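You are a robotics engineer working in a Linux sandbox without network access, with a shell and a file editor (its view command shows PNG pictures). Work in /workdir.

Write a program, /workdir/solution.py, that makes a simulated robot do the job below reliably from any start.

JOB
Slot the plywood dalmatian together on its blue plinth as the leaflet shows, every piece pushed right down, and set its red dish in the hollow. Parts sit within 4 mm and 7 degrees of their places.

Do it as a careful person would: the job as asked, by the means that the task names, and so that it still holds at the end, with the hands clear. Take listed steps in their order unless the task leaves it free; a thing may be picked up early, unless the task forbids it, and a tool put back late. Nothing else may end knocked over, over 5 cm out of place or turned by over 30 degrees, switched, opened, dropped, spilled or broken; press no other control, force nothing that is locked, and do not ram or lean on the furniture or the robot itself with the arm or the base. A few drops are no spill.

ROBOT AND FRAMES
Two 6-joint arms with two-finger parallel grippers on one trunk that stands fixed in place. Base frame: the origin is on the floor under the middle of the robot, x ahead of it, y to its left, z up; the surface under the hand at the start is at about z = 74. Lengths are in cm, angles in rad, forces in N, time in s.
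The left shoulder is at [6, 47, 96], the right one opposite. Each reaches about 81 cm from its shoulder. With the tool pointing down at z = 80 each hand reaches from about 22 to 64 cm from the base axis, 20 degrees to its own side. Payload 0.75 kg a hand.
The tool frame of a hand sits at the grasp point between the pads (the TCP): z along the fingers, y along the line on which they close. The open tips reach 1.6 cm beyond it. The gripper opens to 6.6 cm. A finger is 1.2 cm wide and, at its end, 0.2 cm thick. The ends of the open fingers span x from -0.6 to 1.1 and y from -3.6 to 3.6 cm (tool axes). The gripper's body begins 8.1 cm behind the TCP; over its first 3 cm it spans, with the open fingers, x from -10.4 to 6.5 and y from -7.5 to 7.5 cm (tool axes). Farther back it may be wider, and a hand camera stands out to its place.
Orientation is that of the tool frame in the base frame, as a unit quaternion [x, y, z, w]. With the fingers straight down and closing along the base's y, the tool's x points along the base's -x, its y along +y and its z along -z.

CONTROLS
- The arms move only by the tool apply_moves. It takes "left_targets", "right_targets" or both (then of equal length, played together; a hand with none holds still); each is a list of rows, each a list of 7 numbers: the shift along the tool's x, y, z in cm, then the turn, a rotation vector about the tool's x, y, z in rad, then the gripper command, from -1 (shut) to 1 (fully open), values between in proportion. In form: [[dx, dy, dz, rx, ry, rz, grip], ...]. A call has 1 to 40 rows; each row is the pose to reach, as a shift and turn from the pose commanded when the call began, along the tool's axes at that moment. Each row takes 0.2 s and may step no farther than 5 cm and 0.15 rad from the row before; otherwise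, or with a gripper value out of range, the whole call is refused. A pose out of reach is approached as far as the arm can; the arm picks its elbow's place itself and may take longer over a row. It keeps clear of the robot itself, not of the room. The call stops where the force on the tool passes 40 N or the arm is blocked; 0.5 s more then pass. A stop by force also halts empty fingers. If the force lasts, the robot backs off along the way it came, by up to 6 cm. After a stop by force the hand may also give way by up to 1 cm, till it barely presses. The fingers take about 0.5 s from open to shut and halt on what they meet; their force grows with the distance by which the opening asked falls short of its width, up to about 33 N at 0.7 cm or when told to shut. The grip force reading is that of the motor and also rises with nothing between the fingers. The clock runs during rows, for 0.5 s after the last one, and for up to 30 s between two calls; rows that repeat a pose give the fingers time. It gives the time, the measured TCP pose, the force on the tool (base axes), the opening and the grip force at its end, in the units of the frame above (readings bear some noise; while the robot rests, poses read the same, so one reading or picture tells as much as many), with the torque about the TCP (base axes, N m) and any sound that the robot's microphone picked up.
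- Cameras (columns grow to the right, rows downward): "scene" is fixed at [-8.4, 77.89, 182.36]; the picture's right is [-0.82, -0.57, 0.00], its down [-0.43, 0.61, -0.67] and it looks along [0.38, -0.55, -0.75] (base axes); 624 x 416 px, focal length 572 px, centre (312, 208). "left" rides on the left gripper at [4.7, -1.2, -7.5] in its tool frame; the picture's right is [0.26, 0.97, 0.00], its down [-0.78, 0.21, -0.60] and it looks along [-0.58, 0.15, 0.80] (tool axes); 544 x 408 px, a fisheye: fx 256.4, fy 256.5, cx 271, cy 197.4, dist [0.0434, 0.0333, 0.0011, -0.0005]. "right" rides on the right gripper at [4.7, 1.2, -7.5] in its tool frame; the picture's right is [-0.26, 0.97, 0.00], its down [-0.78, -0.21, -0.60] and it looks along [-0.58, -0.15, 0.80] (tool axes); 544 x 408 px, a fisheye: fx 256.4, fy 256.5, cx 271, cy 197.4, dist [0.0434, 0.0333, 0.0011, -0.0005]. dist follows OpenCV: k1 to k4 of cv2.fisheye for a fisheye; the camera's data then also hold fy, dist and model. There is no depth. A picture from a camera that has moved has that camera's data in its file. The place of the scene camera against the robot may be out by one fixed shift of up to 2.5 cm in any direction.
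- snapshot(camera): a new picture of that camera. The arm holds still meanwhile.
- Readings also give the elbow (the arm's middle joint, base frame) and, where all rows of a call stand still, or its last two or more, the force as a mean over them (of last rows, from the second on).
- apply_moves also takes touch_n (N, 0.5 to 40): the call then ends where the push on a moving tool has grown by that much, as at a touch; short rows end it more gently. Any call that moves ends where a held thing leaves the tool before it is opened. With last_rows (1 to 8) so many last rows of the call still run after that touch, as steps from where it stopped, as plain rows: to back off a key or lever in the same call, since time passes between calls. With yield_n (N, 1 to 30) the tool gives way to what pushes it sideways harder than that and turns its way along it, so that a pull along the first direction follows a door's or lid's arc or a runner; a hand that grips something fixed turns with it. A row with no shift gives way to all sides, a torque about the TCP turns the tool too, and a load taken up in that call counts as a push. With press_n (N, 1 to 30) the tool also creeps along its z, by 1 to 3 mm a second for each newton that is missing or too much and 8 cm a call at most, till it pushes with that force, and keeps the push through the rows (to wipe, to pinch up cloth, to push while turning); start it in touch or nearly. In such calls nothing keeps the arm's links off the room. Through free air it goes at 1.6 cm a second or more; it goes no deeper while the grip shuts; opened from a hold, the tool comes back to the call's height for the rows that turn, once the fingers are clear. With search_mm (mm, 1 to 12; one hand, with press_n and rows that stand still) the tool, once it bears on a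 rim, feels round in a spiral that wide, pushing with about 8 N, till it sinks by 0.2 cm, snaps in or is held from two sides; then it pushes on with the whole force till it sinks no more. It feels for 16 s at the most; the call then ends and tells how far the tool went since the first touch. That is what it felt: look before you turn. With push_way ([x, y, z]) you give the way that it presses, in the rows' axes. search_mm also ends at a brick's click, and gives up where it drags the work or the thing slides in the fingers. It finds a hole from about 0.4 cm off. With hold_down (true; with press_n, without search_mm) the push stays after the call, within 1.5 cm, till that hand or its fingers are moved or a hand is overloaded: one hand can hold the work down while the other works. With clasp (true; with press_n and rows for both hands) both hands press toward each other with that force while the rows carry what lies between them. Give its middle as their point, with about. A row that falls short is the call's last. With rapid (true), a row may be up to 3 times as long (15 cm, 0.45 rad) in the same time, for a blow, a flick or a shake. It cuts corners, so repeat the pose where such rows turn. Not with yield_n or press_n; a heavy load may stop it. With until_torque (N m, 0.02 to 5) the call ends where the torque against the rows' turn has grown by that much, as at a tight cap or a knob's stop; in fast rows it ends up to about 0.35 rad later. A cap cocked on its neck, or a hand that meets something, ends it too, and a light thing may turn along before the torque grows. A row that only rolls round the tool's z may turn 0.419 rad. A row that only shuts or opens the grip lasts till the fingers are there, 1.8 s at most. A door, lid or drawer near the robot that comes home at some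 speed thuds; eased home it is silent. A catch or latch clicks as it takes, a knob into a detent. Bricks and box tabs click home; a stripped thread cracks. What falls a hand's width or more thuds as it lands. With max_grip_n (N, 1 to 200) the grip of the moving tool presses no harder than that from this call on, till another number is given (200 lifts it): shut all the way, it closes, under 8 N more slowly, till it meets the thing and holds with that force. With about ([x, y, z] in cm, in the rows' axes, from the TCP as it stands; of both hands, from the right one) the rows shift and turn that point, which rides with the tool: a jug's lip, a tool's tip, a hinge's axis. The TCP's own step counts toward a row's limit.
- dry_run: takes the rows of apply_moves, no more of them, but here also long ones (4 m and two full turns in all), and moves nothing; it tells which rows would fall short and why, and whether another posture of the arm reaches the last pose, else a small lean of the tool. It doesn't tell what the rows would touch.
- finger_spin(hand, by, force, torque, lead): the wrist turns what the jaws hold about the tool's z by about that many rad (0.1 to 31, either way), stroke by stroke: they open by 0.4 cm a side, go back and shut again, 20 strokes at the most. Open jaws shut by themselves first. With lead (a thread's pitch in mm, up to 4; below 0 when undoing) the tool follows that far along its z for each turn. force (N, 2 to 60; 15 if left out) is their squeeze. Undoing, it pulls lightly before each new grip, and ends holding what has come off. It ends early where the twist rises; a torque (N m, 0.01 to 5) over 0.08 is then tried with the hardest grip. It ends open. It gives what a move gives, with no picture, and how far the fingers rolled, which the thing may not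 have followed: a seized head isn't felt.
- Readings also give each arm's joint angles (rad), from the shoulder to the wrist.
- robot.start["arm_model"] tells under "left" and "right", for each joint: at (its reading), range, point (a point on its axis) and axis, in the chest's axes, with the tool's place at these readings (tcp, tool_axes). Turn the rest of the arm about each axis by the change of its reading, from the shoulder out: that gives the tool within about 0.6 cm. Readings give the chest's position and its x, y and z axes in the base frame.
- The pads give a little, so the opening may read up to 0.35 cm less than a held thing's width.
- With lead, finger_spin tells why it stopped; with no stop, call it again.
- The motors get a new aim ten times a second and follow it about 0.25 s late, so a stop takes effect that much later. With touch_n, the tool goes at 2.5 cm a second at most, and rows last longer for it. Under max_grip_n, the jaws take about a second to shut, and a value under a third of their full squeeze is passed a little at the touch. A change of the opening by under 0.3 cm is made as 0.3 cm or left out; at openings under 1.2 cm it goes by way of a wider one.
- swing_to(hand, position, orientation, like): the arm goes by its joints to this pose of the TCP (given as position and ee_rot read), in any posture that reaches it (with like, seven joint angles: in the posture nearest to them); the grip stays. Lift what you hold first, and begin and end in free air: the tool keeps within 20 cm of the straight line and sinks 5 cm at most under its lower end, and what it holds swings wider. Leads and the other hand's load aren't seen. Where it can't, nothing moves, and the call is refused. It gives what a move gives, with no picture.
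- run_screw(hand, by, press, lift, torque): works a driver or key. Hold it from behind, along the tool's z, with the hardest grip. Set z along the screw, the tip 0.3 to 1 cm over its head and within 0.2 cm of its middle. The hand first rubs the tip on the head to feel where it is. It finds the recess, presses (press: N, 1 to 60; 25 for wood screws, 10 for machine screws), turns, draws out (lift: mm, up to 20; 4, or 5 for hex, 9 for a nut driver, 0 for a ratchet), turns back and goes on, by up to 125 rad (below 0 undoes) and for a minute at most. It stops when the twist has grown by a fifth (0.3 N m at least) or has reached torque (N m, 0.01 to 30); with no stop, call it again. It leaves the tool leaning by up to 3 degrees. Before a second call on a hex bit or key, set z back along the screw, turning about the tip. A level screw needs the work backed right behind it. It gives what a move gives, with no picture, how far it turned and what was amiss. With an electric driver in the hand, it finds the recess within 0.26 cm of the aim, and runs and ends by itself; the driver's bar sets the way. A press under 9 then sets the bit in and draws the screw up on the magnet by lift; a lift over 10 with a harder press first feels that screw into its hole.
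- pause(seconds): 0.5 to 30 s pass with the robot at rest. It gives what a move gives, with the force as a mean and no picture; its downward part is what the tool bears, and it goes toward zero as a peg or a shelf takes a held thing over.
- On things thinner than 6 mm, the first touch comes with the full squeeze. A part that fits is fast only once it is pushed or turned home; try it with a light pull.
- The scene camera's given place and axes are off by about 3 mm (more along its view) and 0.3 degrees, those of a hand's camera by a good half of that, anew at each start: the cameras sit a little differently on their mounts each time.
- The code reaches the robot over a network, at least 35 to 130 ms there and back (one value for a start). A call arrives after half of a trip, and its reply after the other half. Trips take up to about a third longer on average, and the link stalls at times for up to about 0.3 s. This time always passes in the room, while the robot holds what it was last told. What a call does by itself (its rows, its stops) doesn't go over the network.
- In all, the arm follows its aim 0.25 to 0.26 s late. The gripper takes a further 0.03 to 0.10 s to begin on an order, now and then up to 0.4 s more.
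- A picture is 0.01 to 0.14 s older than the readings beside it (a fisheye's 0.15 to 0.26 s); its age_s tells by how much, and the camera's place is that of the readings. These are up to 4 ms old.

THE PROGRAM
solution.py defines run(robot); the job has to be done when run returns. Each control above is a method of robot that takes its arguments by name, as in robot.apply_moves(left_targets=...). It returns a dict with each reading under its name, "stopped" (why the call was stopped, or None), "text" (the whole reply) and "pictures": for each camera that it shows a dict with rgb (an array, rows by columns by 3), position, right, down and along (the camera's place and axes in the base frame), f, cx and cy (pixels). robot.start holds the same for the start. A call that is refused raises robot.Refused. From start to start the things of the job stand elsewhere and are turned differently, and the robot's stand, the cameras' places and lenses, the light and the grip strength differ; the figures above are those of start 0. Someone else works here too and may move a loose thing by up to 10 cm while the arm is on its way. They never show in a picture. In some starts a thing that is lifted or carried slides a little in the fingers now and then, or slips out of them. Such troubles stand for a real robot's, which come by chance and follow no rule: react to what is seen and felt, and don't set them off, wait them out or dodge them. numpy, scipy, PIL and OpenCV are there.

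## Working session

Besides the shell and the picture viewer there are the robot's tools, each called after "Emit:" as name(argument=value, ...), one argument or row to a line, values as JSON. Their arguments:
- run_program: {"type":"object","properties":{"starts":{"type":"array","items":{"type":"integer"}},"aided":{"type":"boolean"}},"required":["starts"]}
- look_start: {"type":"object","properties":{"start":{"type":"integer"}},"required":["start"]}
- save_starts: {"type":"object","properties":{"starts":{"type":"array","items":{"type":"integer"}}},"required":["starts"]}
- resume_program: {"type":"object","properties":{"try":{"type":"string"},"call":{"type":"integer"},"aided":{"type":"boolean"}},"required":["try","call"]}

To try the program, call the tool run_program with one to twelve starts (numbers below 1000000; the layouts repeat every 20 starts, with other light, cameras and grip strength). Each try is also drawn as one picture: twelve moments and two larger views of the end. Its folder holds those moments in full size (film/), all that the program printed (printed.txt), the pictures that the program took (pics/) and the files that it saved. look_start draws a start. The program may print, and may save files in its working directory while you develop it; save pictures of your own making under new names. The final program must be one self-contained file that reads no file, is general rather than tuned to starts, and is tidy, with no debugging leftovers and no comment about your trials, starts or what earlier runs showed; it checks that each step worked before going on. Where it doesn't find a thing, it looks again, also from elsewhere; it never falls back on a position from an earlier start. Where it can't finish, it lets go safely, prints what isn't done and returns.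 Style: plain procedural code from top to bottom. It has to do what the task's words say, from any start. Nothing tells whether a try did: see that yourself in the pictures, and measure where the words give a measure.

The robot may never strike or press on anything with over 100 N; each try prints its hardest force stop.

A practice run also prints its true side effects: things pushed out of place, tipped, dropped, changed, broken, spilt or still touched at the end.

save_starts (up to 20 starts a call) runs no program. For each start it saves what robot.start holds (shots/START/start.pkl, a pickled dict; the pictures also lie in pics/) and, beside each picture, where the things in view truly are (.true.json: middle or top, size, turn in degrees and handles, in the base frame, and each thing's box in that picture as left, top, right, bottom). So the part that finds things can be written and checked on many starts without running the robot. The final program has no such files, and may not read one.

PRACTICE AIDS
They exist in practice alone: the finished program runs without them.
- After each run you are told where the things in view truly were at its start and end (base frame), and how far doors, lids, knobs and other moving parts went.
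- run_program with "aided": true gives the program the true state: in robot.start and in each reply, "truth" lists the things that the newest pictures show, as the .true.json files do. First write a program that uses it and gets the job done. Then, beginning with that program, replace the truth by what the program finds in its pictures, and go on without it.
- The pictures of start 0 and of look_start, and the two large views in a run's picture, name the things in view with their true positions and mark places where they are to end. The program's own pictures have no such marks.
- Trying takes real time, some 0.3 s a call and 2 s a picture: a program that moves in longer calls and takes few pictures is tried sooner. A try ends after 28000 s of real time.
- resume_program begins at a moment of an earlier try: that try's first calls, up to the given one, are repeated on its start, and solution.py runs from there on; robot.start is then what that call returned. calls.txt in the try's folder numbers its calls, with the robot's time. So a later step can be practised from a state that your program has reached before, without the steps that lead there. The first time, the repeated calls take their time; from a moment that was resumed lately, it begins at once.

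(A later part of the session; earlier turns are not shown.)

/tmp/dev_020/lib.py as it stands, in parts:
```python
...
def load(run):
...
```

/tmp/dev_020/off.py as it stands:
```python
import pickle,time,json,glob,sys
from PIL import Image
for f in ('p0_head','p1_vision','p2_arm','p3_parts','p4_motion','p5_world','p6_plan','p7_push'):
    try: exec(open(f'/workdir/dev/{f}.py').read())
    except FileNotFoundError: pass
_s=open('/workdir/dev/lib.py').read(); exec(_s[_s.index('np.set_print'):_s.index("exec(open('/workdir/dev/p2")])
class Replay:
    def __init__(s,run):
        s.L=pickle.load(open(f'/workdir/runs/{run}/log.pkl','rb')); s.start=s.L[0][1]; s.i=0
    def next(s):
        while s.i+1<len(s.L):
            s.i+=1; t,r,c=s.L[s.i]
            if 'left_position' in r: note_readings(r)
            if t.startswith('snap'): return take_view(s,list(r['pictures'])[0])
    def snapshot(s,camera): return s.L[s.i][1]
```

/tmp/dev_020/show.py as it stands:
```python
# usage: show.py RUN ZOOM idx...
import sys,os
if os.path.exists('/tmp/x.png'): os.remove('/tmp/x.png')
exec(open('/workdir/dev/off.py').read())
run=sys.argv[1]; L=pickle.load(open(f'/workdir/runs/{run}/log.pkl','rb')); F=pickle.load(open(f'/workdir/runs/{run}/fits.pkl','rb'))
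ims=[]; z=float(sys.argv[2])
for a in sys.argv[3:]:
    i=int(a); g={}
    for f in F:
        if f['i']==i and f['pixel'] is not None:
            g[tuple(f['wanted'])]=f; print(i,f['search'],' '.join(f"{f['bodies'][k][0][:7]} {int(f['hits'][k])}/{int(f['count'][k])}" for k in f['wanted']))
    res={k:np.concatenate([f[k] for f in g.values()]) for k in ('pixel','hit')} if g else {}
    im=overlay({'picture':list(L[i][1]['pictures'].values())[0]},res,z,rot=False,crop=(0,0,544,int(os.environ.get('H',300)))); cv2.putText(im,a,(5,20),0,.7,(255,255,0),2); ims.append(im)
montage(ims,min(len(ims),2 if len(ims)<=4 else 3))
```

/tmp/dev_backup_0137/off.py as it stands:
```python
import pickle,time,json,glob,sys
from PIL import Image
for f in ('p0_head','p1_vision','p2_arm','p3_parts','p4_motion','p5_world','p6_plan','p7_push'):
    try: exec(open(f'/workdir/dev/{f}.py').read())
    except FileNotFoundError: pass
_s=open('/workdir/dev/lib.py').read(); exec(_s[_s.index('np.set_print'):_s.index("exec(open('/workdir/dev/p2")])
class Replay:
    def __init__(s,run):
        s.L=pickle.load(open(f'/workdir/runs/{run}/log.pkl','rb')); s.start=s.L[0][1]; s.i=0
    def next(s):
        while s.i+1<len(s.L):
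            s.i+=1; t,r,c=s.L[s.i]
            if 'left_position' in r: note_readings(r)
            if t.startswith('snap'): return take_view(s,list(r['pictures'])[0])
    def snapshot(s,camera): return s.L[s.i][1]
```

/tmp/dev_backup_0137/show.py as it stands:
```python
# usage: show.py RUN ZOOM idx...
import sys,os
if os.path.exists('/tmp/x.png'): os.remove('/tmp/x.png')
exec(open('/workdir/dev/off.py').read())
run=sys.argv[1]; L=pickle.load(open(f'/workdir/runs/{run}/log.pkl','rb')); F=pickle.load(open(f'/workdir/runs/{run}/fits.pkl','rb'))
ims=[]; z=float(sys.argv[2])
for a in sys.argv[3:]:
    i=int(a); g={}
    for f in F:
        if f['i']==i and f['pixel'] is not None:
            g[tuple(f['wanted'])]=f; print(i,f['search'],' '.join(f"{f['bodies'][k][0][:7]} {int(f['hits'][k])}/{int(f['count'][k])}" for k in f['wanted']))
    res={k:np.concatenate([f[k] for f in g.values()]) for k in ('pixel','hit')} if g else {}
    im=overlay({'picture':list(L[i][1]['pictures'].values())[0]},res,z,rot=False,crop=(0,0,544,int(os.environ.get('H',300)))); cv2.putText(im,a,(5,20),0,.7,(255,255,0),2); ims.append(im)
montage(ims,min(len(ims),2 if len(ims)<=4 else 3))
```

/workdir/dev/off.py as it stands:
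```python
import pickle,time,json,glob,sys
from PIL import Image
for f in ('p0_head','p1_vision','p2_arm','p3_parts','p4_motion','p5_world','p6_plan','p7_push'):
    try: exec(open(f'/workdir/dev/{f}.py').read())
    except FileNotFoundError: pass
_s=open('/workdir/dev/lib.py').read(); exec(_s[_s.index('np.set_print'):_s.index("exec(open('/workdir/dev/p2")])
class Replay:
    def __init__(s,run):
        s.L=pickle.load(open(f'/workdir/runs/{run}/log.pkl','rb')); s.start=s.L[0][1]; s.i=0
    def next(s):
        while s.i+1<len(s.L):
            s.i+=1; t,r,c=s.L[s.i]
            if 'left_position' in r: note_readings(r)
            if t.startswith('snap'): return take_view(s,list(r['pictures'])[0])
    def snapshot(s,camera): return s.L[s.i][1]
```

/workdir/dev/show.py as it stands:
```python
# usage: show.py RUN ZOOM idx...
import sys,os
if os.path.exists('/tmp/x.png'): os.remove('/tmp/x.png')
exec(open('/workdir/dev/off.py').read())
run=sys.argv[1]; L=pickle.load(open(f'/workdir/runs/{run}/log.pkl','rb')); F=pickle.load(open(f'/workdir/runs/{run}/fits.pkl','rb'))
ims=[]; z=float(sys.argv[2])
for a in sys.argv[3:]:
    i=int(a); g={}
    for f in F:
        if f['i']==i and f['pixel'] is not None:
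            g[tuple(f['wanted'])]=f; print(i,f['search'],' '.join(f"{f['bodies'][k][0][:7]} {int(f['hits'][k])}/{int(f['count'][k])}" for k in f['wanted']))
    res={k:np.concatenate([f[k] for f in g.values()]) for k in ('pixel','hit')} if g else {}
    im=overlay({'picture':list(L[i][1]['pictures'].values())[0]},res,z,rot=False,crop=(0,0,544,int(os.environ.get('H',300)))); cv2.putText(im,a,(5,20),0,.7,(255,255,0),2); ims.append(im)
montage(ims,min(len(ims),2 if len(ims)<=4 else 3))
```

View /tmp/x.png

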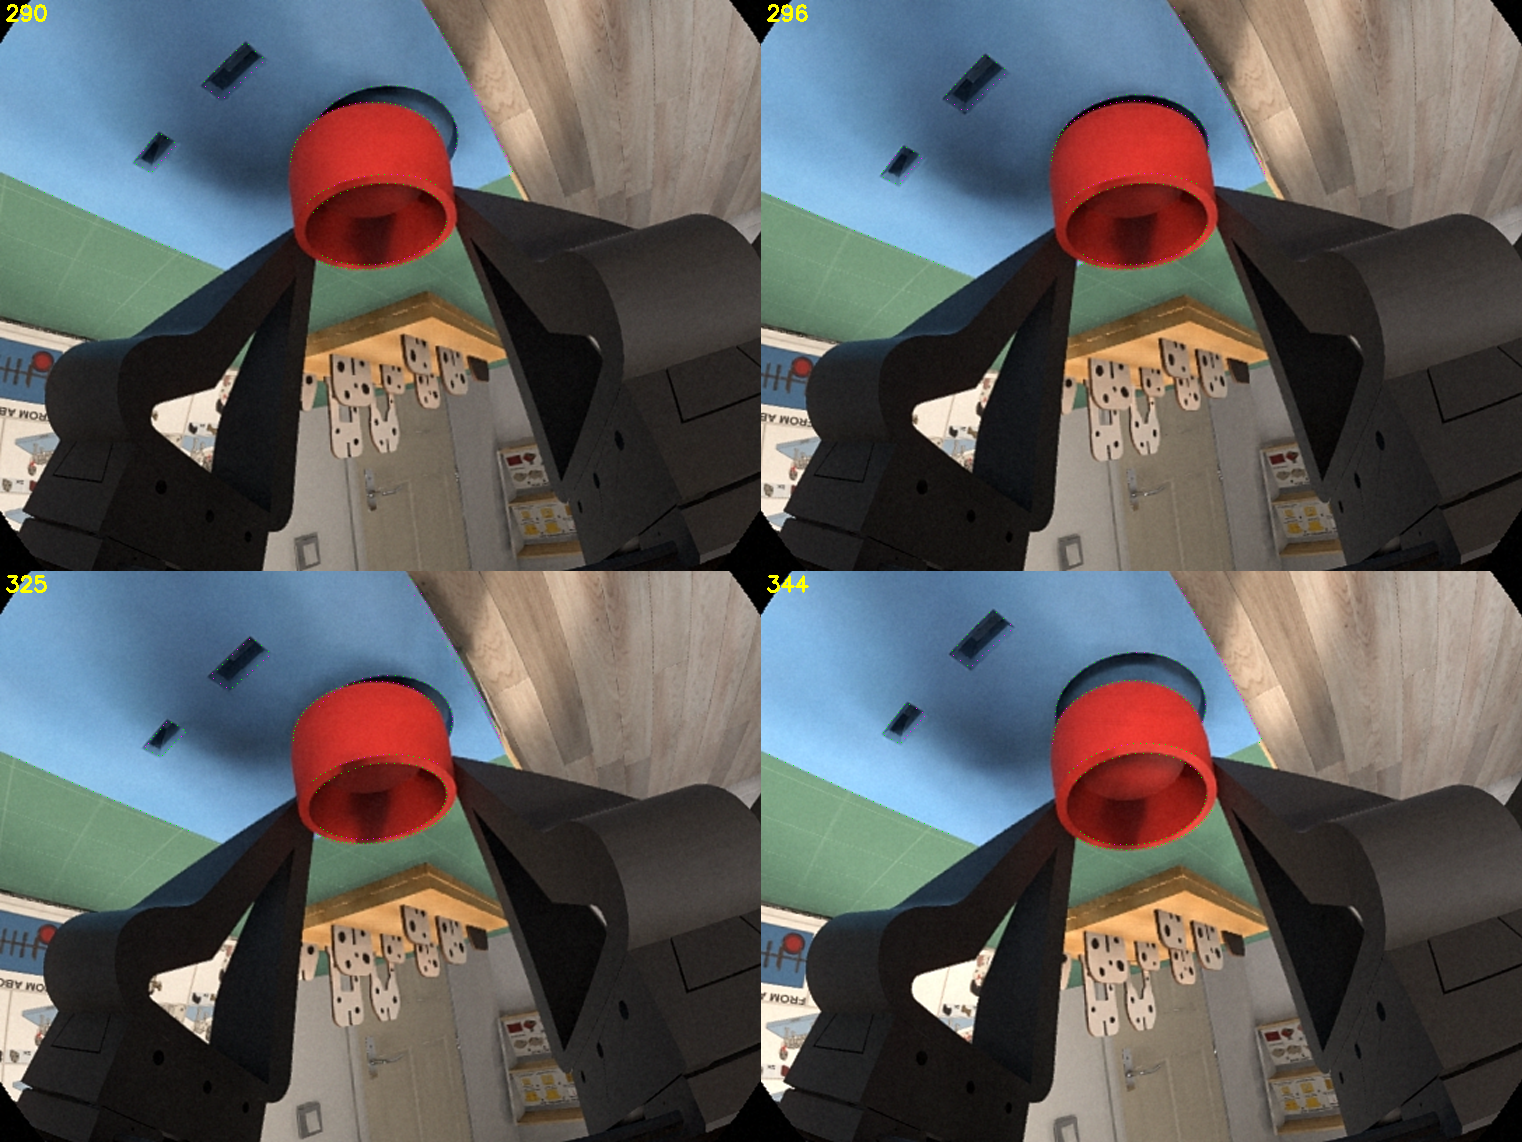

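```bash
cd /workdir; grep -v shove runs/021_start12/debug.txt | cut -c1-200 | tail -n +121 | grep -v "held #\|down"; echo; grep -v shove runs/021_start9/debug.txt | cut -c1-220 | head -48; python3 - <<'E'
import pickle,numpy as np
L=pickle.load(open('/workdir/runs/021_start9/log.pkl','rb'))
for i,(t,r,c) in enumerate(L):
    if 80<=i<=112:
        d=[x for x in r.get('truth',[]) if 'dish' in x['name']]
        print(i,t,r.get('clock'),r.get('right_position'),r.get('right_force'),r.get('right_gripper_width'),d and (d[0]['centre'],d[0]['tilt']),bool(r.get('stopped')))
E
```

```text
press [[-0.11  0.03 -0.1  -0.11  0.02 -0.08 -0.1   0.02 -0.09 -0.11  0.03 -0.11]] [-2.8, -3.3, 6.2]
relaxed [[-0.01  0.02 -0.08 -0.02  0.02 -0.06 -0.03  0.02 -0.08 -0.02  0.01 -0.1 ]] [6.1, 11.2, -1.4]
placed #398 [223/293 s4 d[0.03 0.06 0.06 0.59 0.58 0.2 ]] 0.73 [ 0.01  0.01 -0.06 -0.71  0.58  0.  ]
##### front legs 398
PUSH 411 right ((15, -5.2, 0), np.float64(4.5)) [6] [ 39.47  -2.7  268.02] [-4.49  0.31 -7.95] [-4.88  0.47 -8.69] [0.43]
===== front legs (25, 3.8, array([-0.59,  9.49,  0.  ])) 836.80 412
rack #415 [673/809 s19 d[0.08 0.05 0.02 0.17 0.21 0.55]] 0.90 False
at grip [-0.02  0.    0.01  0.24 -0.33  0.55]
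opening 0.32
  dog #423 [271/312 s11 d[0.03 0.03 0.04 0.68 1.28 0.59]] [] [[0.5  0.53 2.94 0.48 0.53 3.02]] []
  dog #425 [325/369 s5 d[0.03 0.03 0.03 0.64 0.94 0.59]] [] [[-0.28  0.03  1.   -0.27  0.03  1.02]] []
settled 1.50 [[0.09 0.14 1.7  0.1  0.14 1.71]] 429
press [[ 0.02  0.25 -0.37  0.03  0.25 -0.33]] [0.2, 1.0, 3.9]
relaxed [[-0.1   0.13 -0.35 -0.11  0.13 -0.32]] [1.9, -0.6, -2.1]
placed #439 [417/494 s4 d[0.03 0.03 0.04 0.72 1.27 0.6 ]] 0.90 [ 0.03 -0.21  0.08 -0.43 -0.41 -1.31]
##### hind legs 439
===== hind legs (25, 3.6, array([-0.59,  9.49,  0.  ])) 894.30 440
rack #441 [676/846 s9 d[0.07 0.05 0.02 0.16 0.22 0.52]] 0.84 False
at grip [-0.14 -0.06  0.06  0.5  -0.25  0.1 ]
opening 0.35
  dog #450 [471/536 s5 d[0.03 0.04 0.03 0.68 0.94 0.6 ]] [] [[0.4  0.19 3.46 0.45 0.18 3.58]] []
  dog #452 [468/548 s7 d[0.03 0.04 0.03 0.67 0.9  0.6 ]] [] [[-0.05  0.13  1.31 -0.07  0.13  1.31]] []
settled 1.50 [[0.25 0.09 1.66 0.26 0.09 1.67]] 458
press [[0.11 0.1  0.06 0.13 0.1  0.09]] [0.2, -0.6, 2.2]
relaxed [[-0.08  0.06 -0.02 -0.09  0.06 -0.  ]] [-2.7, 7.2, -0.6]
   refit hind legs 0.67 1 0.69 [ 0.   -0.05  0.   -0.06 -0.01 -0.11]
   refit hind legs 0.67 3 0.94 [ 0.08 -0.79  0.05 -0.81 -0.39 -1.74]
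placed #466 [552/696 s5 d[0.03 0.03 0.03 0.67 0.96 0.6 ]] 0.94 [ 0.09 -0.8   0.08 -0.93 -0.53 -2.13]
##### backbone 466
===== backbone None 949.40 467
FAILED backbone right rack

survey [[ 35.96   8.84 280.93]
 [ 38.67  41.42 269.78]
 [ 40.93 -21.79 264.09]] 19.00 55.50
##### dish 18
PUSH 33 right ((13.3, -6.5, -90), np.float64(4.5)) [0] [ 35.98   8.81 280.99] [-0.75  4.42 19.19] [-1.18  4.93 20.87] [1.48]
PUSH 58 left ((-10, 6.5, 90), np.float64(10.5)) [3] [ 40.59  10.91 301.84] [ 3.4  -9.72 38.59] [ 2.73 -9.92 38.56] [1.8]
PUSH 73 left ((-10, 6.5, 90), np.float64(4.5)) [2] [ 33.31   3.18 340.39] [ 0.64 -4.44 16.54] [ 0.62 -4.77 15.84] [0.82]
===== dish (30, 14.0, array([-0.08,  0.43,  1.95])) 157.50 74
rack #78 [347/453 s27 d[0.02 0.06 0.04 0.44 0.52 0.2 ]] 0.96 False
at grip [-0.15 -0.01 -0.42  0.1  -0.45  0.17]
opening 4.18
  held #83 [130/153 s0 d[0.02 0.02 0.04 0.56 0.33 0.49]] 1 0.84 [-0.11  0.03 -0.01  2.25 -0.01  0.18]
PUT BACK dish
  held #85 [109/111 s0 d[0.03 0.02 0.07 0.58 0.43 0.49]] 1 0.97 [-0.01  0.    0.01  0.27 -0.12  0.09]
  dog #85 [163/254 s12 d[0.01 0.01 0.01 0.08 0.12 0.06]] [] [[-0.17 -0.09  1.17 -0.18 -0.1   1.16 -0.17 -0.12  1.15 -0.15 -0.1   1.15]] []
  held #87 [84/92 s0 d[0.07 0.02 0.12 0.6  0.62 0.49]] 3 0.88 [-0.03  0.02  0.14  3.79  2.58 -1.16]
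  dog #87 [150/247 s11 d[0.01 0.01 0.01 0.07 0.1  0.06]] [] [[ 0.02 -0.25  0.4   0.06 -0.22  0.61  0.03 -0.19  0.58 -0.01 -0.21  0.37]] []
settled 0.65 [[ 0.   -0.24  0.54 -0.01 -0.25  0.51  0.   -0.26  0.52  0.02 -0.25  0.55]] 93
  held #94 [47/75 s0 d[0.07 0.07 0.08 0.58 0.66 0.49]] 8 0.55 [-0.01  0.18  0.49 20.9   2.59  1.39]
down 0.00 [[-0.01 -0.01  0.62 -0.05 -0.21  1.37 -0.   -0.16  0.75  0.04  0.04 -0.  ]] [-9.5, -4.0, 11.1]
NOTE 95 stopped in row 7 (right hand): the force on the tool passed its limit at 40 N (the readings are from after the stop); the commanded pose is now the measured one ['stopped in row 7 (right hand): the force on the t
  held #96 [7/20 s0 d[0.29 0.06 0.64 1.7  2.17 0.48]] 8 0.50 None
down 0.00 [[-0.11 -0.33  1.48 -0.1  -0.33  1.45 -0.11 -0.32  1.51 -0.11 -0.33  1.54]] [1.3, -0.1, 4.1]
MISS 1.54
  held #98 [0/37 s0 d[0.23 0.1  0.77 1.98 8.32 0.5 ]] 8 0.50 None
  dog #98 [105/196 s10 d[0.02 0.01 0.02 0.11 0.17 0.14]] [] [[ 0.04 -0.17  1.99  0.05 -0.16  1.98  0.04 -0.15  1.95  0.03 -0.16  1.96]] []
settled 1.89 [[-0.04 -0.08  2.13 -0.03 -0.08  2.13 -0.04 -0.07  2.11 -0.04 -0.08  2.11]] 100
  held #101 [11/40 s0 d[0.12 0.08 0.46 1.86 7.85 0.49]] 8 0.50 None
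down 1.25 [[-0.06 -0.05  2.12 -0.05 -0.04  2.1  -0.06 -0.03  2.06 -0.07 -0.04  2.08]] [-15.4, -6.2, 22.5]
  held #103 [37/39 s0 d[0.34 0.07 0.63 1.23 1.36 0.47]] 8 0.87 [-0.03  0.07  0.22 12.07  1.79  0.33]
down 1.22 [[-0.12  0.04  2.27 -0.12 -0.01  2.72 -0.12  0.04  2.32 -0.13  0.08  1.88]] [-16.2, -6.3, 22.8]
MISS 2.72
  held #105 [0/37 s0 d[ 0.32  0.1   0.78  1.98 10.38  0.5 ]] 8 0.50 None
  dog #105 [98/174 s9 d[0.01 0.01 0.01 0.12 0.11 0.1 ]] [] [[-0.1  -0.18  3.66 -0.1  -0.18  3.65 -0.1  -0.18  3.61 -0.1  -0.18  3.62]] []
NOTE 108 stopped in row 7 (right hand): the force on the tool passed its limit at 40 N (the readings are from after the stop); the commanded pose is now the measured one ['stopped in row 7 (right hand): the force on the 
settled 3.07 [[-0.14 -0.12  3.8  -0.15 -0.12  3.76 -0.14 -0.13  3.76 -0.14 -0.12  3.8 ]] 111
NOTE 111 stopped in row 7 (right hand): the force on the tool passed its limit at 40 N (the readings are from after the stop); the commanded pose is now the measured one ['stopped in row 7 (right hand): the force on the 
  held #112 [0/39 s0 d[0.28 0.1  0.78 1.98 9.43 0.5 ]] 8 0.50 None
down 2.25 [[-0.18 -0.14  3.87 -0.19 -0.15  3.82 -0.18 -0.16  3.81 -0.17 -0.15  3.87]] [-3.1, -1.5, 3.0]
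  held #114 [0/36 s0 d[ 0.3   0.1   0.77  1.99 10.28  0.5 ]] 8 0.50 None
down 2.25 [[-0.22 -0.08  3.8  -0.23 -0.09  3.74 -0.22 -0.1   3.72 -0.21 -0.09  3.78]] [-18.1, -4.8, 26.4]
MISS 3.80
  held #116 [0/37 s0 d[ 0.32  0.1   0.78  1.99 10.65  0.5 ]] 8 0.50 None
  dog #116 [107/193 s11 d[0.01 0.01 0.02 0.11 0.12 0.11]] [] [[0.06 0.08 3.91 0.07 0.09 3.92 0.06 0.1  3.91 0.05 0.09 3.9 ]] []
settled 4.15 [[0.01 0.04 4.06 0.01 0.04 4.1  0.01 0.04 4.09 0.01 0.04 4.06]] 118
  held #119 [0/37 s0 d[ 0.32  0.1   0.78  1.98 10.48  0.5 ]] 8 0.50 None
down 3.44 [[-0.01  0.19  3.82 -0.01  0.19  3.85 -0.01  0.19  3.85 -0.02  0.19  3.82]] [-6.4, -2.3, 8.3]
  held #121 [16/39 s0 d[0.25 0.1  0.75 1.9  4.26 0.49]] 8 0.50 None
80 apply_moves 183.6 [34.43, -25.82, 78.1] [1.2, -2.6, 18.7] 6.5 ([34.7, -26.0, 76.4], 0) False
81 apply_moves 187.2 [34.45, -25.92, 78.11] [-1.1, -4.4, 18.8] 4.23 ([34.7, -25.9, 76.4], 1) False
82 apply_moves 189.6 [34.14, -25.99, 79.83] [-0.2, -1.3, -3.0] 4.18 ([34.5, -25.9, 78.1], 3) False
83 snap  None None None None ([34.5, -25.9, 78.1], 3) False
84 apply_moves 191.6 [34.46, -25.87, 79.26] [-4.9, -2.9, 4.6] 4.18 ([34.8, -25.8, 77.6], 0) False
85 snap  None None None None ([34.8, -25.8, 77.6], 0) False
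86 apply_moves 193.8 [34.33, -26.1, 78.46] [-1.3, 0.3, 1.6] 4.18 ([34.7, -26.0, 76.9], 5) False
87 snap  None None None None ([34.7, -26.0, 76.9], 5) False
88 apply_moves 196.9 [34.52, -25.99, 78.91] [-5.9, -2.3, 8.1] 4.18 ([34.8, -26.0, 77.4], 5) False
89 apply_moves 199.0 [34.48, -26.0, 78.71] [-6.3, -3.0, 9.0] 4.18 ([34.7, -26.0, 77.3], 10) False
90 apply_moves 201.3 [34.35, -26.01, 78.47] [-9.5, -3.6, 7.4] 4.15 ([34.6, -26.0, 77.2], 16) False
91 apply_moves 203.5 [34.39, -26.01, 78.52] [-7.2, -2.4, 6.3] 4.15 ([34.7, -26.0, 77.2], 15) False
92 apply_moves 205.7 [34.41, -26.01, 78.51] [-11.3, -4.4, 8.2] 4.15 ([34.7, -26.0, 77.2], 15) False
93 apply_moves 207.1 [34.39, -26.01, 78.18] [-9.5, -4.0, 11.1] 4.15 ([34.6, -26.0, 77.1], 20) False
94 snap  None None None None ([34.6, -26.0, 77.1], 20) False
95 apply_moves 209.7 [34.51, -25.87, 78.99] [1.3, -0.1, 4.1] 4.12 ([34.3, -25.9, 78.1], 13) True
96 snap  None None None None ([34.3, -25.9, 78.1], 13) False
97 apply_moves 212.5 [34.82, -26.06, 79.4] [-8.8, -3.1, 7.1] 4.12 ([34.6, -26.1, 78.5], 15) False
98 snap  None None None None ([34.6, -26.1, 78.5], 15) False
99 apply_moves 215.5 [34.91, -26.0, 79.55] [-8.0, -2.7, 9.4] 4.12 ([34.7, -26.0, 78.7], 15) False
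100 apply_moves 217.1 [34.95, -25.97, 79.52] [-15.4, -6.2, 22.5] 4.12 ([34.7, -26.0, 78.6], 15) False
101 snap  None None None None ([34.7, -26.0, 78.6], 15) False
102 apply_moves 219.0 [34.96, -25.94, 79.51] [-16.2, -6.3, 22.8] 4.12 ([34.7, -26.0, 78.6], 14) False
103 snap  None None None None ([34.7, -26.0, 78.6], 14) False
104 apply_moves 222.1 [34.92, -25.9, 80.74] [-14.5, -5.3, 16.2] 4.12 ([34.5, -26.0, 80.0], 2) False
105 snap  None None None None ([34.5, -26.0, 80.0], 2) False
106 apply_moves 224.8 [34.93, -25.9, 80.83] [-17.4, -5.6, 18.0] 4.12 ([34.5, -26.0, 80.1], 2) False
107 apply_moves 226.8 [34.96, -25.89, 80.86] [-22.8, -6.3, 23.5] 4.12 ([34.5, -26.0, 80.1], 1) False
108 apply_moves 229.3 [34.94, -25.84, 80.89] [-1.5, -0.5, 1.3] 4.12 ([34.6, -25.9, 80.1], 2) True
109 apply_moves 231.3 [34.96, -25.86, 80.88] [-10.0, -2.3, 13.9] 4.12 ([34.6, -25.9, 80.1], 2) False
110 apply_moves 233.3 [34.99, -25.86, 80.88] [-20.0, -5.3, 24.4] 4.12 ([34.6, -25.9, 80.1], 1) False
111 apply_moves 235.1 [34.97, -25.82, 80.94] [-3.1, -1.5, 3.0] 4.12 ([34.6, -25.9, 80.2], 1) True
112 snap  None None None None ([34.6, -25.9, 80.2], 1) False
```

```bash
cd /workdir; H=408 python3 dev/show.py 021_start9 1.0 78 83 87 94 98 112; python3 - <<'E'
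import pickle,numpy as np
from scipy.spatial.transform import Rotation as Rot
L=pickle.load(open('/workdir/runs/021_start9/log.pkl','rb'))
for i,(t,r,c) in enumerate(L):
    if 76<=i<=112 and t=='apply_moves':
        R=Rot.from_quat(r['right_ee_rot']).as_matrix()
        print(i,r.get('right_position'),r.get('right_force'),r['right_wrist_torque'],R[:,2].round(2),R[:,0].round(2))
E
```

```text
78 False rack 69/81 backbon 0/0 head 0/0 tail 4/56 collar 6/19 bone 5/70 dish 65/158
78 True rack 55/78 backbon 0/0 head 0/0 tail 49/103 collar 40/44 bone 51/70 dish 150/156
83 False dish 130/153
87 False dish 44/109
87 True dish 84/92
87 False rack 41/44 backbon 0/0 head 0/0 tail 48/120 collar 34/44 bone 25/37
87 True rack 41/44 backbon 0/0 head 0/0 tail 49/120 collar 35/44 bone 24/37
87 True rack 41/44 backbon 0/0 head 0/0 tail 48/120 collar 35/44 bone 25/37
94 False dish 25/91
94 True dish 27/72
94 True dish 47/75
98 False dish 0/85
98 True dish 8/36
98 True dish 0/37
98 False rack 12/15 backbon 0/0 head 0/0 tail 29/73 collar 6/53 bone 42/61
98 True rack 10/15 backbon 0/0 head 0/0 tail 48/76 collar 6/44 bone 40/60
98 True rack 10/15 backbon 0/0 head 0/0 tail 48/76 collar 6/44 bone 40/60
112 False dish 14/38
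112 True dish 12/36
112 True dish 0/39
76 [34.73, -26.07, 87.37] [2.4, 1.0, 2.6] [-0.05, 0.05, -0.01] [-0.49 -0.05 -0.87] [ 0.87  0.04 -0.49]
77 [34.78, -25.96, 79.45] [2.5, 0.3, 2.2] [-0.01, 0.12, -0.04] [-0.49 -0.04 -0.87] [ 0.87  0.05 -0.49]
79 [34.43, -25.83, 78.11] [4.0, -1.9, 12.7] [0.4, 0.14, 0.05] [-0.47 -0.04 -0.88] [ 0.88  0.04 -0.47]
80 [34.43, -25.82, 78.1] [1.2, -2.6, 18.7] [0.46, 0.2, 0.03] [-0.47 -0.04 -0.88] [ 0.88  0.04 -0.47]
81 [34.45, -25.92, 78.11] [-1.1, -4.4, 18.8] [0.36, 0.08, -0.03] [-0.47 -0.04 -0.88] [ 0.88  0.03 -0.47]
82 [34.14, -25.99, 79.83] [-0.2, -1.3, -3.0] [0.05, -0.06, 0.03] [-0.48 -0.04 -0.88] [ 0.88  0.03 -0.48]
84 [34.46, -25.87, 79.26] [-4.9, -2.9, 4.6] [0.02, -0.04, -0.03] [-0.52 -0.03 -0.86] [ 0.85  0.04 -0.52]
86 [34.33, -26.1, 78.46] [-1.3, 0.3, 1.6] [-0.06, 0.12, -0.03] [-0.52 -0.03 -0.85] [ 0.85  0.04 -0.52]
88 [34.52, -25.99, 78.91] [-5.9, -2.3, 8.1] [0.0, 0.14, -0.02] [-0.57 -0.07 -0.82] [ 0.82  0.03 -0.58]
89 [34.48, -26.0, 78.71] [-6.3, -3.0, 9.0] [-0.01, 0.1, 0.05] [-0.58 -0.07 -0.81] [ 0.81  0.03 -0.58]
90 [34.35, -26.01, 78.47] [-9.5, -3.6, 7.4] [0.02, 0.05, 0.05] [-0.58 -0.07 -0.81] [ 0.81  0.03 -0.59]
91 [34.39, -26.01, 78.52] [-7.2, -2.4, 6.3] [-0.1, 0.22, 0.05] [-0.58 -0.08 -0.81] [ 0.81  0.03 -0.59]
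92 [34.41, -26.01, 78.51] [-11.3, -4.4, 8.2] [0.0, 0.11, 0.11] [-0.58 -0.07 -0.81] [ 0.81  0.03 -0.59]
93 [34.39, -26.01, 78.18] [-9.5, -4.0, 11.1] [-0.04, 0.22, 0.14] [-0.59 -0.07 -0.81] [ 0.81  0.03 -0.59]
95 [34.51, -25.87, 78.99] [1.3, -0.1, 4.1] [0.3, -0.64, -0.28] [-0.84 -0.05 -0.53] [ 0.53  0.02 -0.84]
97 [34.82, -26.06, 79.4] [-8.8, -3.1, 7.1] [-0.24, -0.45, -0.41] [-0.83 -0.06 -0.56] [ 0.56 -0.   -0.83]
99 [34.91, -26.0, 79.55] [-8.0, -2.7, 9.4] [-0.35, -0.5, -0.25] [-0.83 -0.06 -0.55] [ 0.56  0.01 -0.83]
100 [34.95, -25.97, 79.52] [-15.4, -6.2, 22.5] [-0.72, -1.56, -0.57] [-0.83 -0.06 -0.55] [ 0.55 -0.   -0.83]
102 [34.96, -25.94, 79.51] [-16.2, -6.3, 22.8] [-0.75, -1.56, -0.55] [-0.83 -0.06 -0.55] [ 0.55 -0.01 -0.83]
104 [34.92, -25.9, 80.74] [-14.5, -5.3, 16.2] [-0.57, -0.99, -0.46] [-0.93 -0.06 -0.36] [ 0.36 -0.02 -0.93]
106 [34.93, -25.9, 80.83] [-17.4, -5.6, 18.0] [-0.59, -1.03, -0.57] [-0.93 -0.07 -0.35] [ 0.35 -0.01 -0.94]
107 [34.96, -25.89, 80.86] [-22.8, -6.3, 23.5] [-0.85, -1.48, -0.82] [-0.94 -0.07 -0.34] [ 0.34 -0.01 -0.94]
108 [34.94, -25.84, 80.89] [-1.5, -0.5, 1.3] [-0.02, -0.15, -0.1] [-0.94 -0.07 -0.34] [ 0.34 -0.02 -0.94]
109 [34.96, -25.86, 80.88] [-10.0, -2.3, 13.9] [-0.49, -0.57, -0.39] [-0.94 -0.06 -0.35] [ 0.35 -0.01 -0.94]
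110 [34.99, -25.86, 80.88] [-20.0, -5.3, 24.4] [-0.8, -1.48, -0.72] [-0.94 -0.06 -0.35] [ 0.35 -0.01 -0.94]
111 [34.97, -25.82, 80.94] [-3.1, -1.5, 3.0] [-0.1, -0.23, -0.11] [-0.94 -0.07 -0.34] [ 0.34 -0.01 -0.94]
```

View /tmp/x.png

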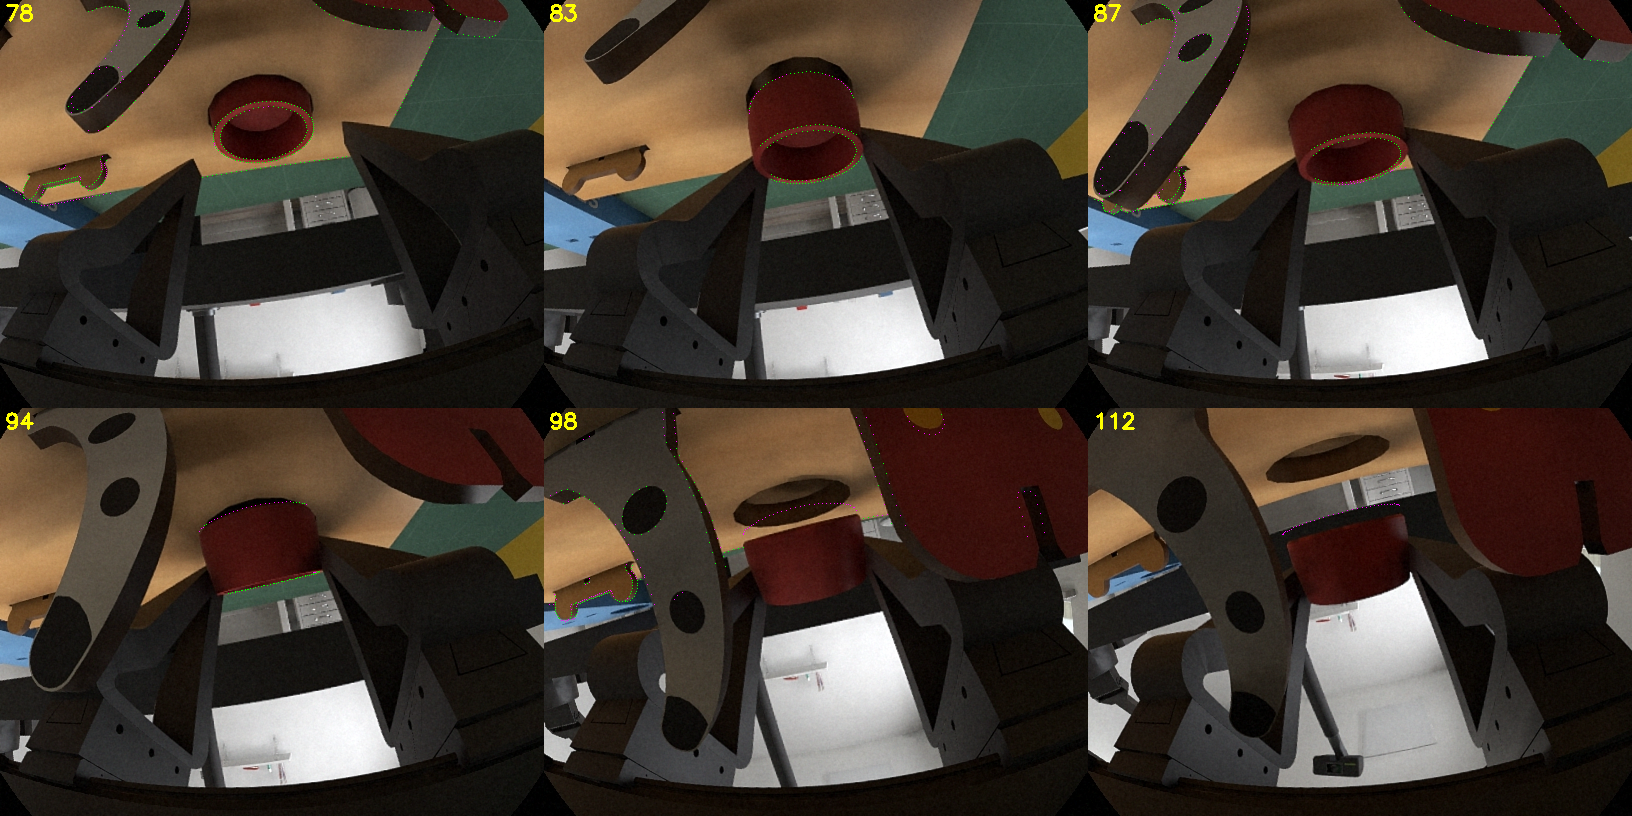

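```bash
cd /workdir; grep -v shove runs/021_start10/debug.txt | cut -c1-200 | grep -A50 "===== dish"; python3 - <<'E'
import pickle,numpy as np
L=pickle.load(open('/workdir/runs/021_start10/log.pkl','rb'))
for i,(t,r,c) in enumerate(L):
    if 100<=i<=150 and t=='apply_moves':
        d=[x for x in r.get('truth',[]) if 'dish' in x['name']]
        print(i,r.get('right_position'),r.get('right_force'),d and (d[0]['centre'],d[0]['tilt']),[(x['centre'],x['yaw']) for x in r['truth'] if 'plinth' in x['name']])
E
```

```text
===== dish (20, 15.0, array([0.02, 0.14, 2.  ])) 244.70 110
rack #113 [223/303 s2 d[0.04 0.04 0.05 0.6  0.66 0.2 ]] 0.87 False
at grip [-0.18 -0.05  0.08 -0.61 -0.29 -0.57]
opening 4.25
  held #119 [126/147 s0 d[0.02 0.02 0.03 0.55 0.34 0.49]] 1 0.85 [-0.1   0.08  0.02  2.74  0.48 -0.32]
  held #121 [125/145 s0 d[0.01 0.02 0.03 0.54 0.29 0.49]] 1 0.85 [ 0.    0.03  0.01  0.69  0.17 -0.1 ]
  dog #121 [128/163 s1 d[0.02 0.02 0.04 0.17 0.25 0.11]] [] [[ 0.18 -0.14  1.67  0.18 -0.16  1.74  0.2  -0.16  1.72  0.2  -0.14  1.66]] []
  held #123 [121/144 s0 d[0.01 0.01 0.03 0.52 0.29 0.49]] 1 0.83 [-0.   -0.02 -0.01 -0.19 -0.05  0.03]
  dog #123 [111/152 s7 d[0.02 0.02 0.05 0.21 0.22 0.13]] [] [[-0.15 -0.33  0.93 -0.15 -0.34  0.92 -0.14 -0.34  0.85 -0.14 -0.33  0.87]] []
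settled 0.95 [[ 0.02 -0.04  0.95  0.03 -0.04  0.95  0.02 -0.04  0.94  0.02 -0.04  0.94]] 125
  held #126 [111/131 s0 d[0.02 0.02 0.03 0.55 0.3  0.49]] 1 0.83 [ 0.01  0.02  0.01  1.68  0.09 -0.12]
down 0.47 [[ 0.04 -0.05  0.66  0.04 -0.05  0.72  0.04 -0.05  0.66  0.04 -0.05  0.6 ]] [-0.9, -0.9, 6.0]
  held #128 [116/133 s0 d[0.02 0.02 0.03 0.56 0.28 0.49]] 3 0.84 [-0.01  0.1   0.24  1.31 -0.64  0.21]
down 0.00 [[ 0.18 -0.06  0.68  0.18 -0.06  0.71  0.18 -0.06  0.66  0.18 -0.06  0.63]] [-2.1, -3.9, 7.8]
  held #130 [104/135 s0 d[0.02 0.02 0.04 0.56 0.28 0.49]] 1 0.76 [ 0.    0.01  0.04  1.19  0.08 -0.11]
down -0.19 [[0.28 0.19 0.59 0.27 0.17 0.66 0.29 0.17 0.65 0.29 0.19 0.58]] [-0.7, -1.9, 10.4]
MISS 0.66
  held #132 [105/135 s0 d[0.03 0.02 0.05 0.58 0.34 0.49]] 1 0.77 [ 0.02  0.03  0.02  0.23 -0.08  0.02]
  dog #132 [115/150 s5 d[0.02 0.02 0.05 0.21 0.23 0.13]] [] [[ 0.09 -0.05  1.08  0.09 -0.05  1.1   0.09 -0.05  1.1   0.09 -0.05  1.07]] []
settled 1.01 [[ 0.04 -0.08  1.07  0.04 -0.08  1.09  0.04 -0.08  1.08  0.04 -0.08  1.06]] 134
  held #135 [106/134 s0 d[0.02 0.02 0.04 0.57 0.28 0.49]] 1 0.78 [-0.    0.01  0.    0.09  0.01 -0.01]
down 0.51 [[0.09 0.08 0.74 0.09 0.07 0.75 0.09 0.07 0.75 0.1  0.08 0.74]] [-1.8, -2.8, 2.9]
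  held #137 [115/136 s0 d[0.02 0.02 0.03 0.55 0.27 0.49]] 1 0.84 [-0.   -0.    0.    1.4  -0.39  0.1 ]
down 0.00 [[0.19 0.21 0.7  0.19 0.22 0.77 0.18 0.22 0.74 0.18 0.21 0.67]] [1.9, -0.6, 9.8]
  held #139 [114/137 s0 d[0.02 0.02 0.03 0.56 0.25 0.49]] 1 0.82 [ 0.01  0.01  0.01  1.44 -0.45  0.14]
down -0.13 [[0.28 0.31 0.69 0.27 0.3  0.75 0.29 0.3  0.73 0.29 0.31 0.66]] [-1.1, -2.0, 10.9]
MISS 0.75
  held #141 [106/136 s0 d[0.02 0.02 0.04 0.59 0.3  0.49]] 1 0.77 [ 0.02  0.01  0.01 -0.01 -0.11  0.06]
  dog #141 [124/153 s4 d[0.02 0.03 0.05 0.2  0.23 0.13]] [] [[0.32 0.06 1.2  0.32 0.06 1.22 0.32 0.06 1.23 0.32 0.06 1.2 ]] []
settled 1.10 [[0.04 0.08 1.13 0.04 0.08 1.15 0.04 0.08 1.17 0.04 0.08 1.15]] 143
  held #144 [94/128 s0 d[0.02 0.02 0.04 0.57 0.29 0.49]] 1 0.72 [-0.01  0.03  0.01  0.21 -0.06  0.01]
down 0.55 [[-0.04 -0.03  0.69 -0.04 -0.03  0.71 -0.04 -0.03  0.71 -0.04 -0.03  0.69]] [-2.5, -3.5, 3.3]
  held #146 [106/132 s0 d[0.01 0.02 0.03 0.55 0.26 0.49]] 1 0.80 [ 0.03  0.02  0.01  0.04  0.09 -0.04]
down 0.00 [[-0.11 -0.1   0.6  -0.11 -0.08  0.62 -0.13 -0.08  0.63 -0.13 -0.1   0.61]] [-4.6, -8.9, 10.0]
  held #148 [82/97 s0 d[0.05 0.02 0.12 0.63 0.78 0.49]] 3 0.82 [ 0.01  0.01  0.05 -5.53  0.73  0.02]
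down -0.27 [[-0.04 -0.17  0.5  -0.05 -0.14  0.34 -0.06 -0.15  0.56 -0.06 -0.18  0.72]] [-5.6, -14.7, 16.1]
MISS 0.72
  held #150 [95/136 s0 d[0.02 0.02 0.05 0.62 0.4  0.49]] 8 0.67 [-0.01 -0.01 -0.01 -2.92  0.31  0.05]
  dog #150 [112/144 s2 d[0.02 0.02 0.05 0.21 0.24 0.13]] [] [[-0.12 -0.05  1.08 -0.12 -0.04  0.97 -0.13 -0.04  1.09 -0.13 -0.05  1.19]] []
settled 1.07 [[ 0.05 -0.02  1.09  0.05 -0.01  1.1   0.04 -0.01  1.09  0.04 -0.02  1.08]] 153
  held #154 [116/135 s0 d[0.01 0.02 0.03 0.57 0.27 0.49]] 1 0.85 [-0.   -0.    0.   -0.02 -0.27  0.1 ]
down 0.54 [[0.22 0.11 0.77 0.22 0.11 0.78 0.22 0.11 0.78 0.22 0.11 0.77]] [1.9, -0.1, 5.5]
  held #156 [118/134 s0 d[0.01 0.02 0.03 0.55 0.27 0.49]] 1 0.87 [ 0.   -0.    0.01  1.36 -0.43  0.08]
down 0.00 [[0.25 0.16 0.73 0.25 0.16 0.78 0.25 0.16 0.74 0.25 0.16 0.68]] [1.7, -2.4, 13.4]
  held #158 [118/135 s0 d[0.01 0.02 0.03 0.56 0.27 0.49]] 1 0.86 [-0.   -0.   -0.    1.49 -0.32  0.02]
down -0.12 [[0.27 0.17 0.72 0.27 0.16 0.78 0.28 0.16 0.74 0.28 0.17 0.68]] [-1.3, -3.9, 11.8]
MISS 0.78
  held #160 [116/135 s0 d[0.02 0.02 0.03 0.56 0.3  0.49]] 1 0.85 [-0.01  0.01 -0.01 -0.02  0.01 -0.  ]
  dog #160 [121/152 s1 d[0.02 0.02 0.05 0.19 0.24 0.12]] [] [[0.21 0.26 1.24 0.21 0.25 1.25 0.22 0.25 1.26 0.23 0.26 1.25]] []
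settled 1.13 [[-0.04 -0.06  1.13 -0.04 -0.07  1.12 -0.03 -0.07  1.13 -0.03 -0.06  1.14]] 162
  held #163 [114/131 s0 d[0.02 0.02 0.03 0.57 0.27 0.49]] 1 0.86 [-0.02 -0.03 -0.02 -0.05  0.1  -0.04]
101 [23.0, -37.95, 103.74] [-0.7, -0.7, -0.1] ([37.7, -24.5, 76.4], 0) [([38.5, 0.0, 75.4], 10.0)]
102 [23.0, -37.95, 103.74] [0.3, -0.2, 0.3] ([37.7, -24.5, 76.4], 0) [([38.5, 0.0, 75.4], 10.0)]
103 [23.0, -37.95, 103.74] [-0.7, 0.1, -0.6] ([37.7, -24.5, 76.4], 0) [([38.5, 0.0, 75.4], 10.0)]
104 [23.0, -37.95, 103.74] [-0.4, -0.1, -0.7] ([37.7, -24.5, 76.4], 0) [([38.3, 0.0, 75.4], 10.0)]
105 [23.0, -37.95, 103.74] [0.2, -0.6, -0.5] ([37.7, -24.5, 76.4], 0) [([38.1, 0.0, 75.4], 10.0)]
106 [23.0, -37.95, 103.74] [-0.2, 0.0, -0.7] ([37.7, -24.5, 76.4], 0) [([37.9, -0.1, 75.4], 10.0)]
107 [23.0, -37.95, 103.74] [0.1, -0.1, -0.3] ([37.7, -24.5, 76.4], 0) [([37.8, -0.1, 75.4], 10.0)]
108 [23.0, -37.95, 103.74] [-0.5, 0.0, -0.6] ([37.7, -24.5, 76.4], 0) [([37.8, -0.1, 75.4], 10.0)]
110 [23.0, -37.95, 103.74] [-0.4, 0.5, -0.7] ([37.7, -24.5, 76.4], 0) [([37.8, -0.1, 75.4], 10.0)]
111 [37.67, -24.48, 86.22] [0.6, -0.4, 2.0] ([37.7, -24.5, 76.4], 0) [([37.8, -0.1, 75.4], 10.0)]
112 [37.77, -24.31, 80.18] [2.0, 0.2, 1.9] ([37.7, -24.5, 76.4], 0) [([37.8, -0.1, 75.4], 10.0)]
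114 [37.88, -24.52, 78.55] [-0.4, 0.4, 1.8] ([37.7, -24.5, 76.4], 0) [([37.8, -0.1, 75.4], 10.0)]
115 [37.89, -24.53, 78.54] [0.0, 2.1, 4.5] ([37.7, -24.5, 76.4], 0) [([37.8, -0.1, 75.4], 10.0)]
116 [37.89, -24.53, 78.54] [1.5, 1.0, 5.0] ([37.7, -24.5, 76.4], 0) [([37.8, -0.1, 75.4], 10.0)]
117 [38.0, -24.4, 78.51] [3.5, 3.9, 7.1] ([37.7, -24.4, 76.4], 0) [([37.8, -0.1, 75.4], 10.0)]
118 [37.95, -24.65, 80.73] [2.4, 1.8, -3.1] ([37.7, -24.7, 78.6], 3) [([37.8, -0.1, 75.4], 10.0)]
120 [28.1, -5.64, 81.37] [0.6, 1.7, 1.5] ([27.7, -5.4, 79.1], 1) [([37.8, -0.1, 75.4], 10.0)]
122 [27.9, -5.73, 80.43] [-4.5, -4.5, 1.1] ([27.4, -5.6, 78.2], 1) [([37.8, -0.1, 75.4], 10.0)]
124 [28.03, -5.44, 80.49] [-1.0, 0.4, 2.4] ([27.5, -5.2, 78.2], 2) [([37.8, -0.1, 75.4], 10.0)]
125 [28.04, -5.43, 80.2] [-0.9, -0.9, 6.0] ([27.5, -5.2, 78.0], 1) [([37.8, -0.1, 75.4], 10.0)]
127 [28.17, -5.38, 79.99] [-2.1, -3.9, 7.8] ([27.7, -5.2, 78.0], 0) [([37.8, -0.1, 75.4], 10.0)]
129 [28.26, -5.15, 79.91] [-0.7, -1.9, 10.4] ([27.7, -5.0, 78.0], 1) [([37.8, -0.1, 75.4], 10.0)]
131 [28.15, -5.38, 80.32] [-0.7, -0.2, 1.7] ([27.6, -5.2, 78.4], 1) [([37.8, -0.1, 75.4], 10.0)]
133 [28.11, -5.41, 80.31] [-3.4, -3.5, 1.9] ([27.5, -5.3, 78.3], 1) [([37.8, -0.1, 75.4], 10.0)]
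134 [28.15, -5.25, 79.98] [-1.8, -2.8, 2.9] ([27.6, -5.1, 78.0], 1) [([37.8, -0.1, 75.4], 10.0)]
136 [28.22, -5.12, 79.95] [1.9, -0.6, 9.8] ([27.6, -4.9, 78.0], 1) [([37.8, -0.1, 75.4], 10.0)]
138 [28.35, -5.02, 79.94] [-1.1, -2.0, 10.9] ([27.7, -4.8, 78.0], 1) [([37.8, -0.1, 75.4], 10.0)]
140 [28.45, -5.25, 80.43] [0.9, 0.3, 2.7] ([27.8, -5.1, 78.5], 2) [([37.8, -0.1, 75.4], 10.0)]
142 [28.18, -5.28, 80.37] [1.6, 1.4, 0.0] ([27.5, -5.1, 78.4], 2) [([37.8, -0.1, 75.4], 10.0)]
143 [28.1, -5.38, 79.91] [-2.5, -3.5, 3.3] ([27.4, -5.2, 77.9], 2) [([37.8, -0.1, 75.4], 10.0)]
145 [28.04, -5.41, 79.81] [-4.6, -8.9, 10.0] ([27.4, -5.2, 77.9], 2) [([37.8, -0.1, 75.4], 10.0)]
147 [28.12, -5.45, 79.67] [-5.6, -14.7, 16.1] ([27.4, -5.3, 77.8], 8) [([37.8, -0.1, 75.4], 10.0)]
149 [27.86, -5.35, 80.22] [-3.4, -4.2, 2.0] ([27.4, -5.3, 78.3], 5) [([37.8, -0.1, 75.4], 10.0)]
```

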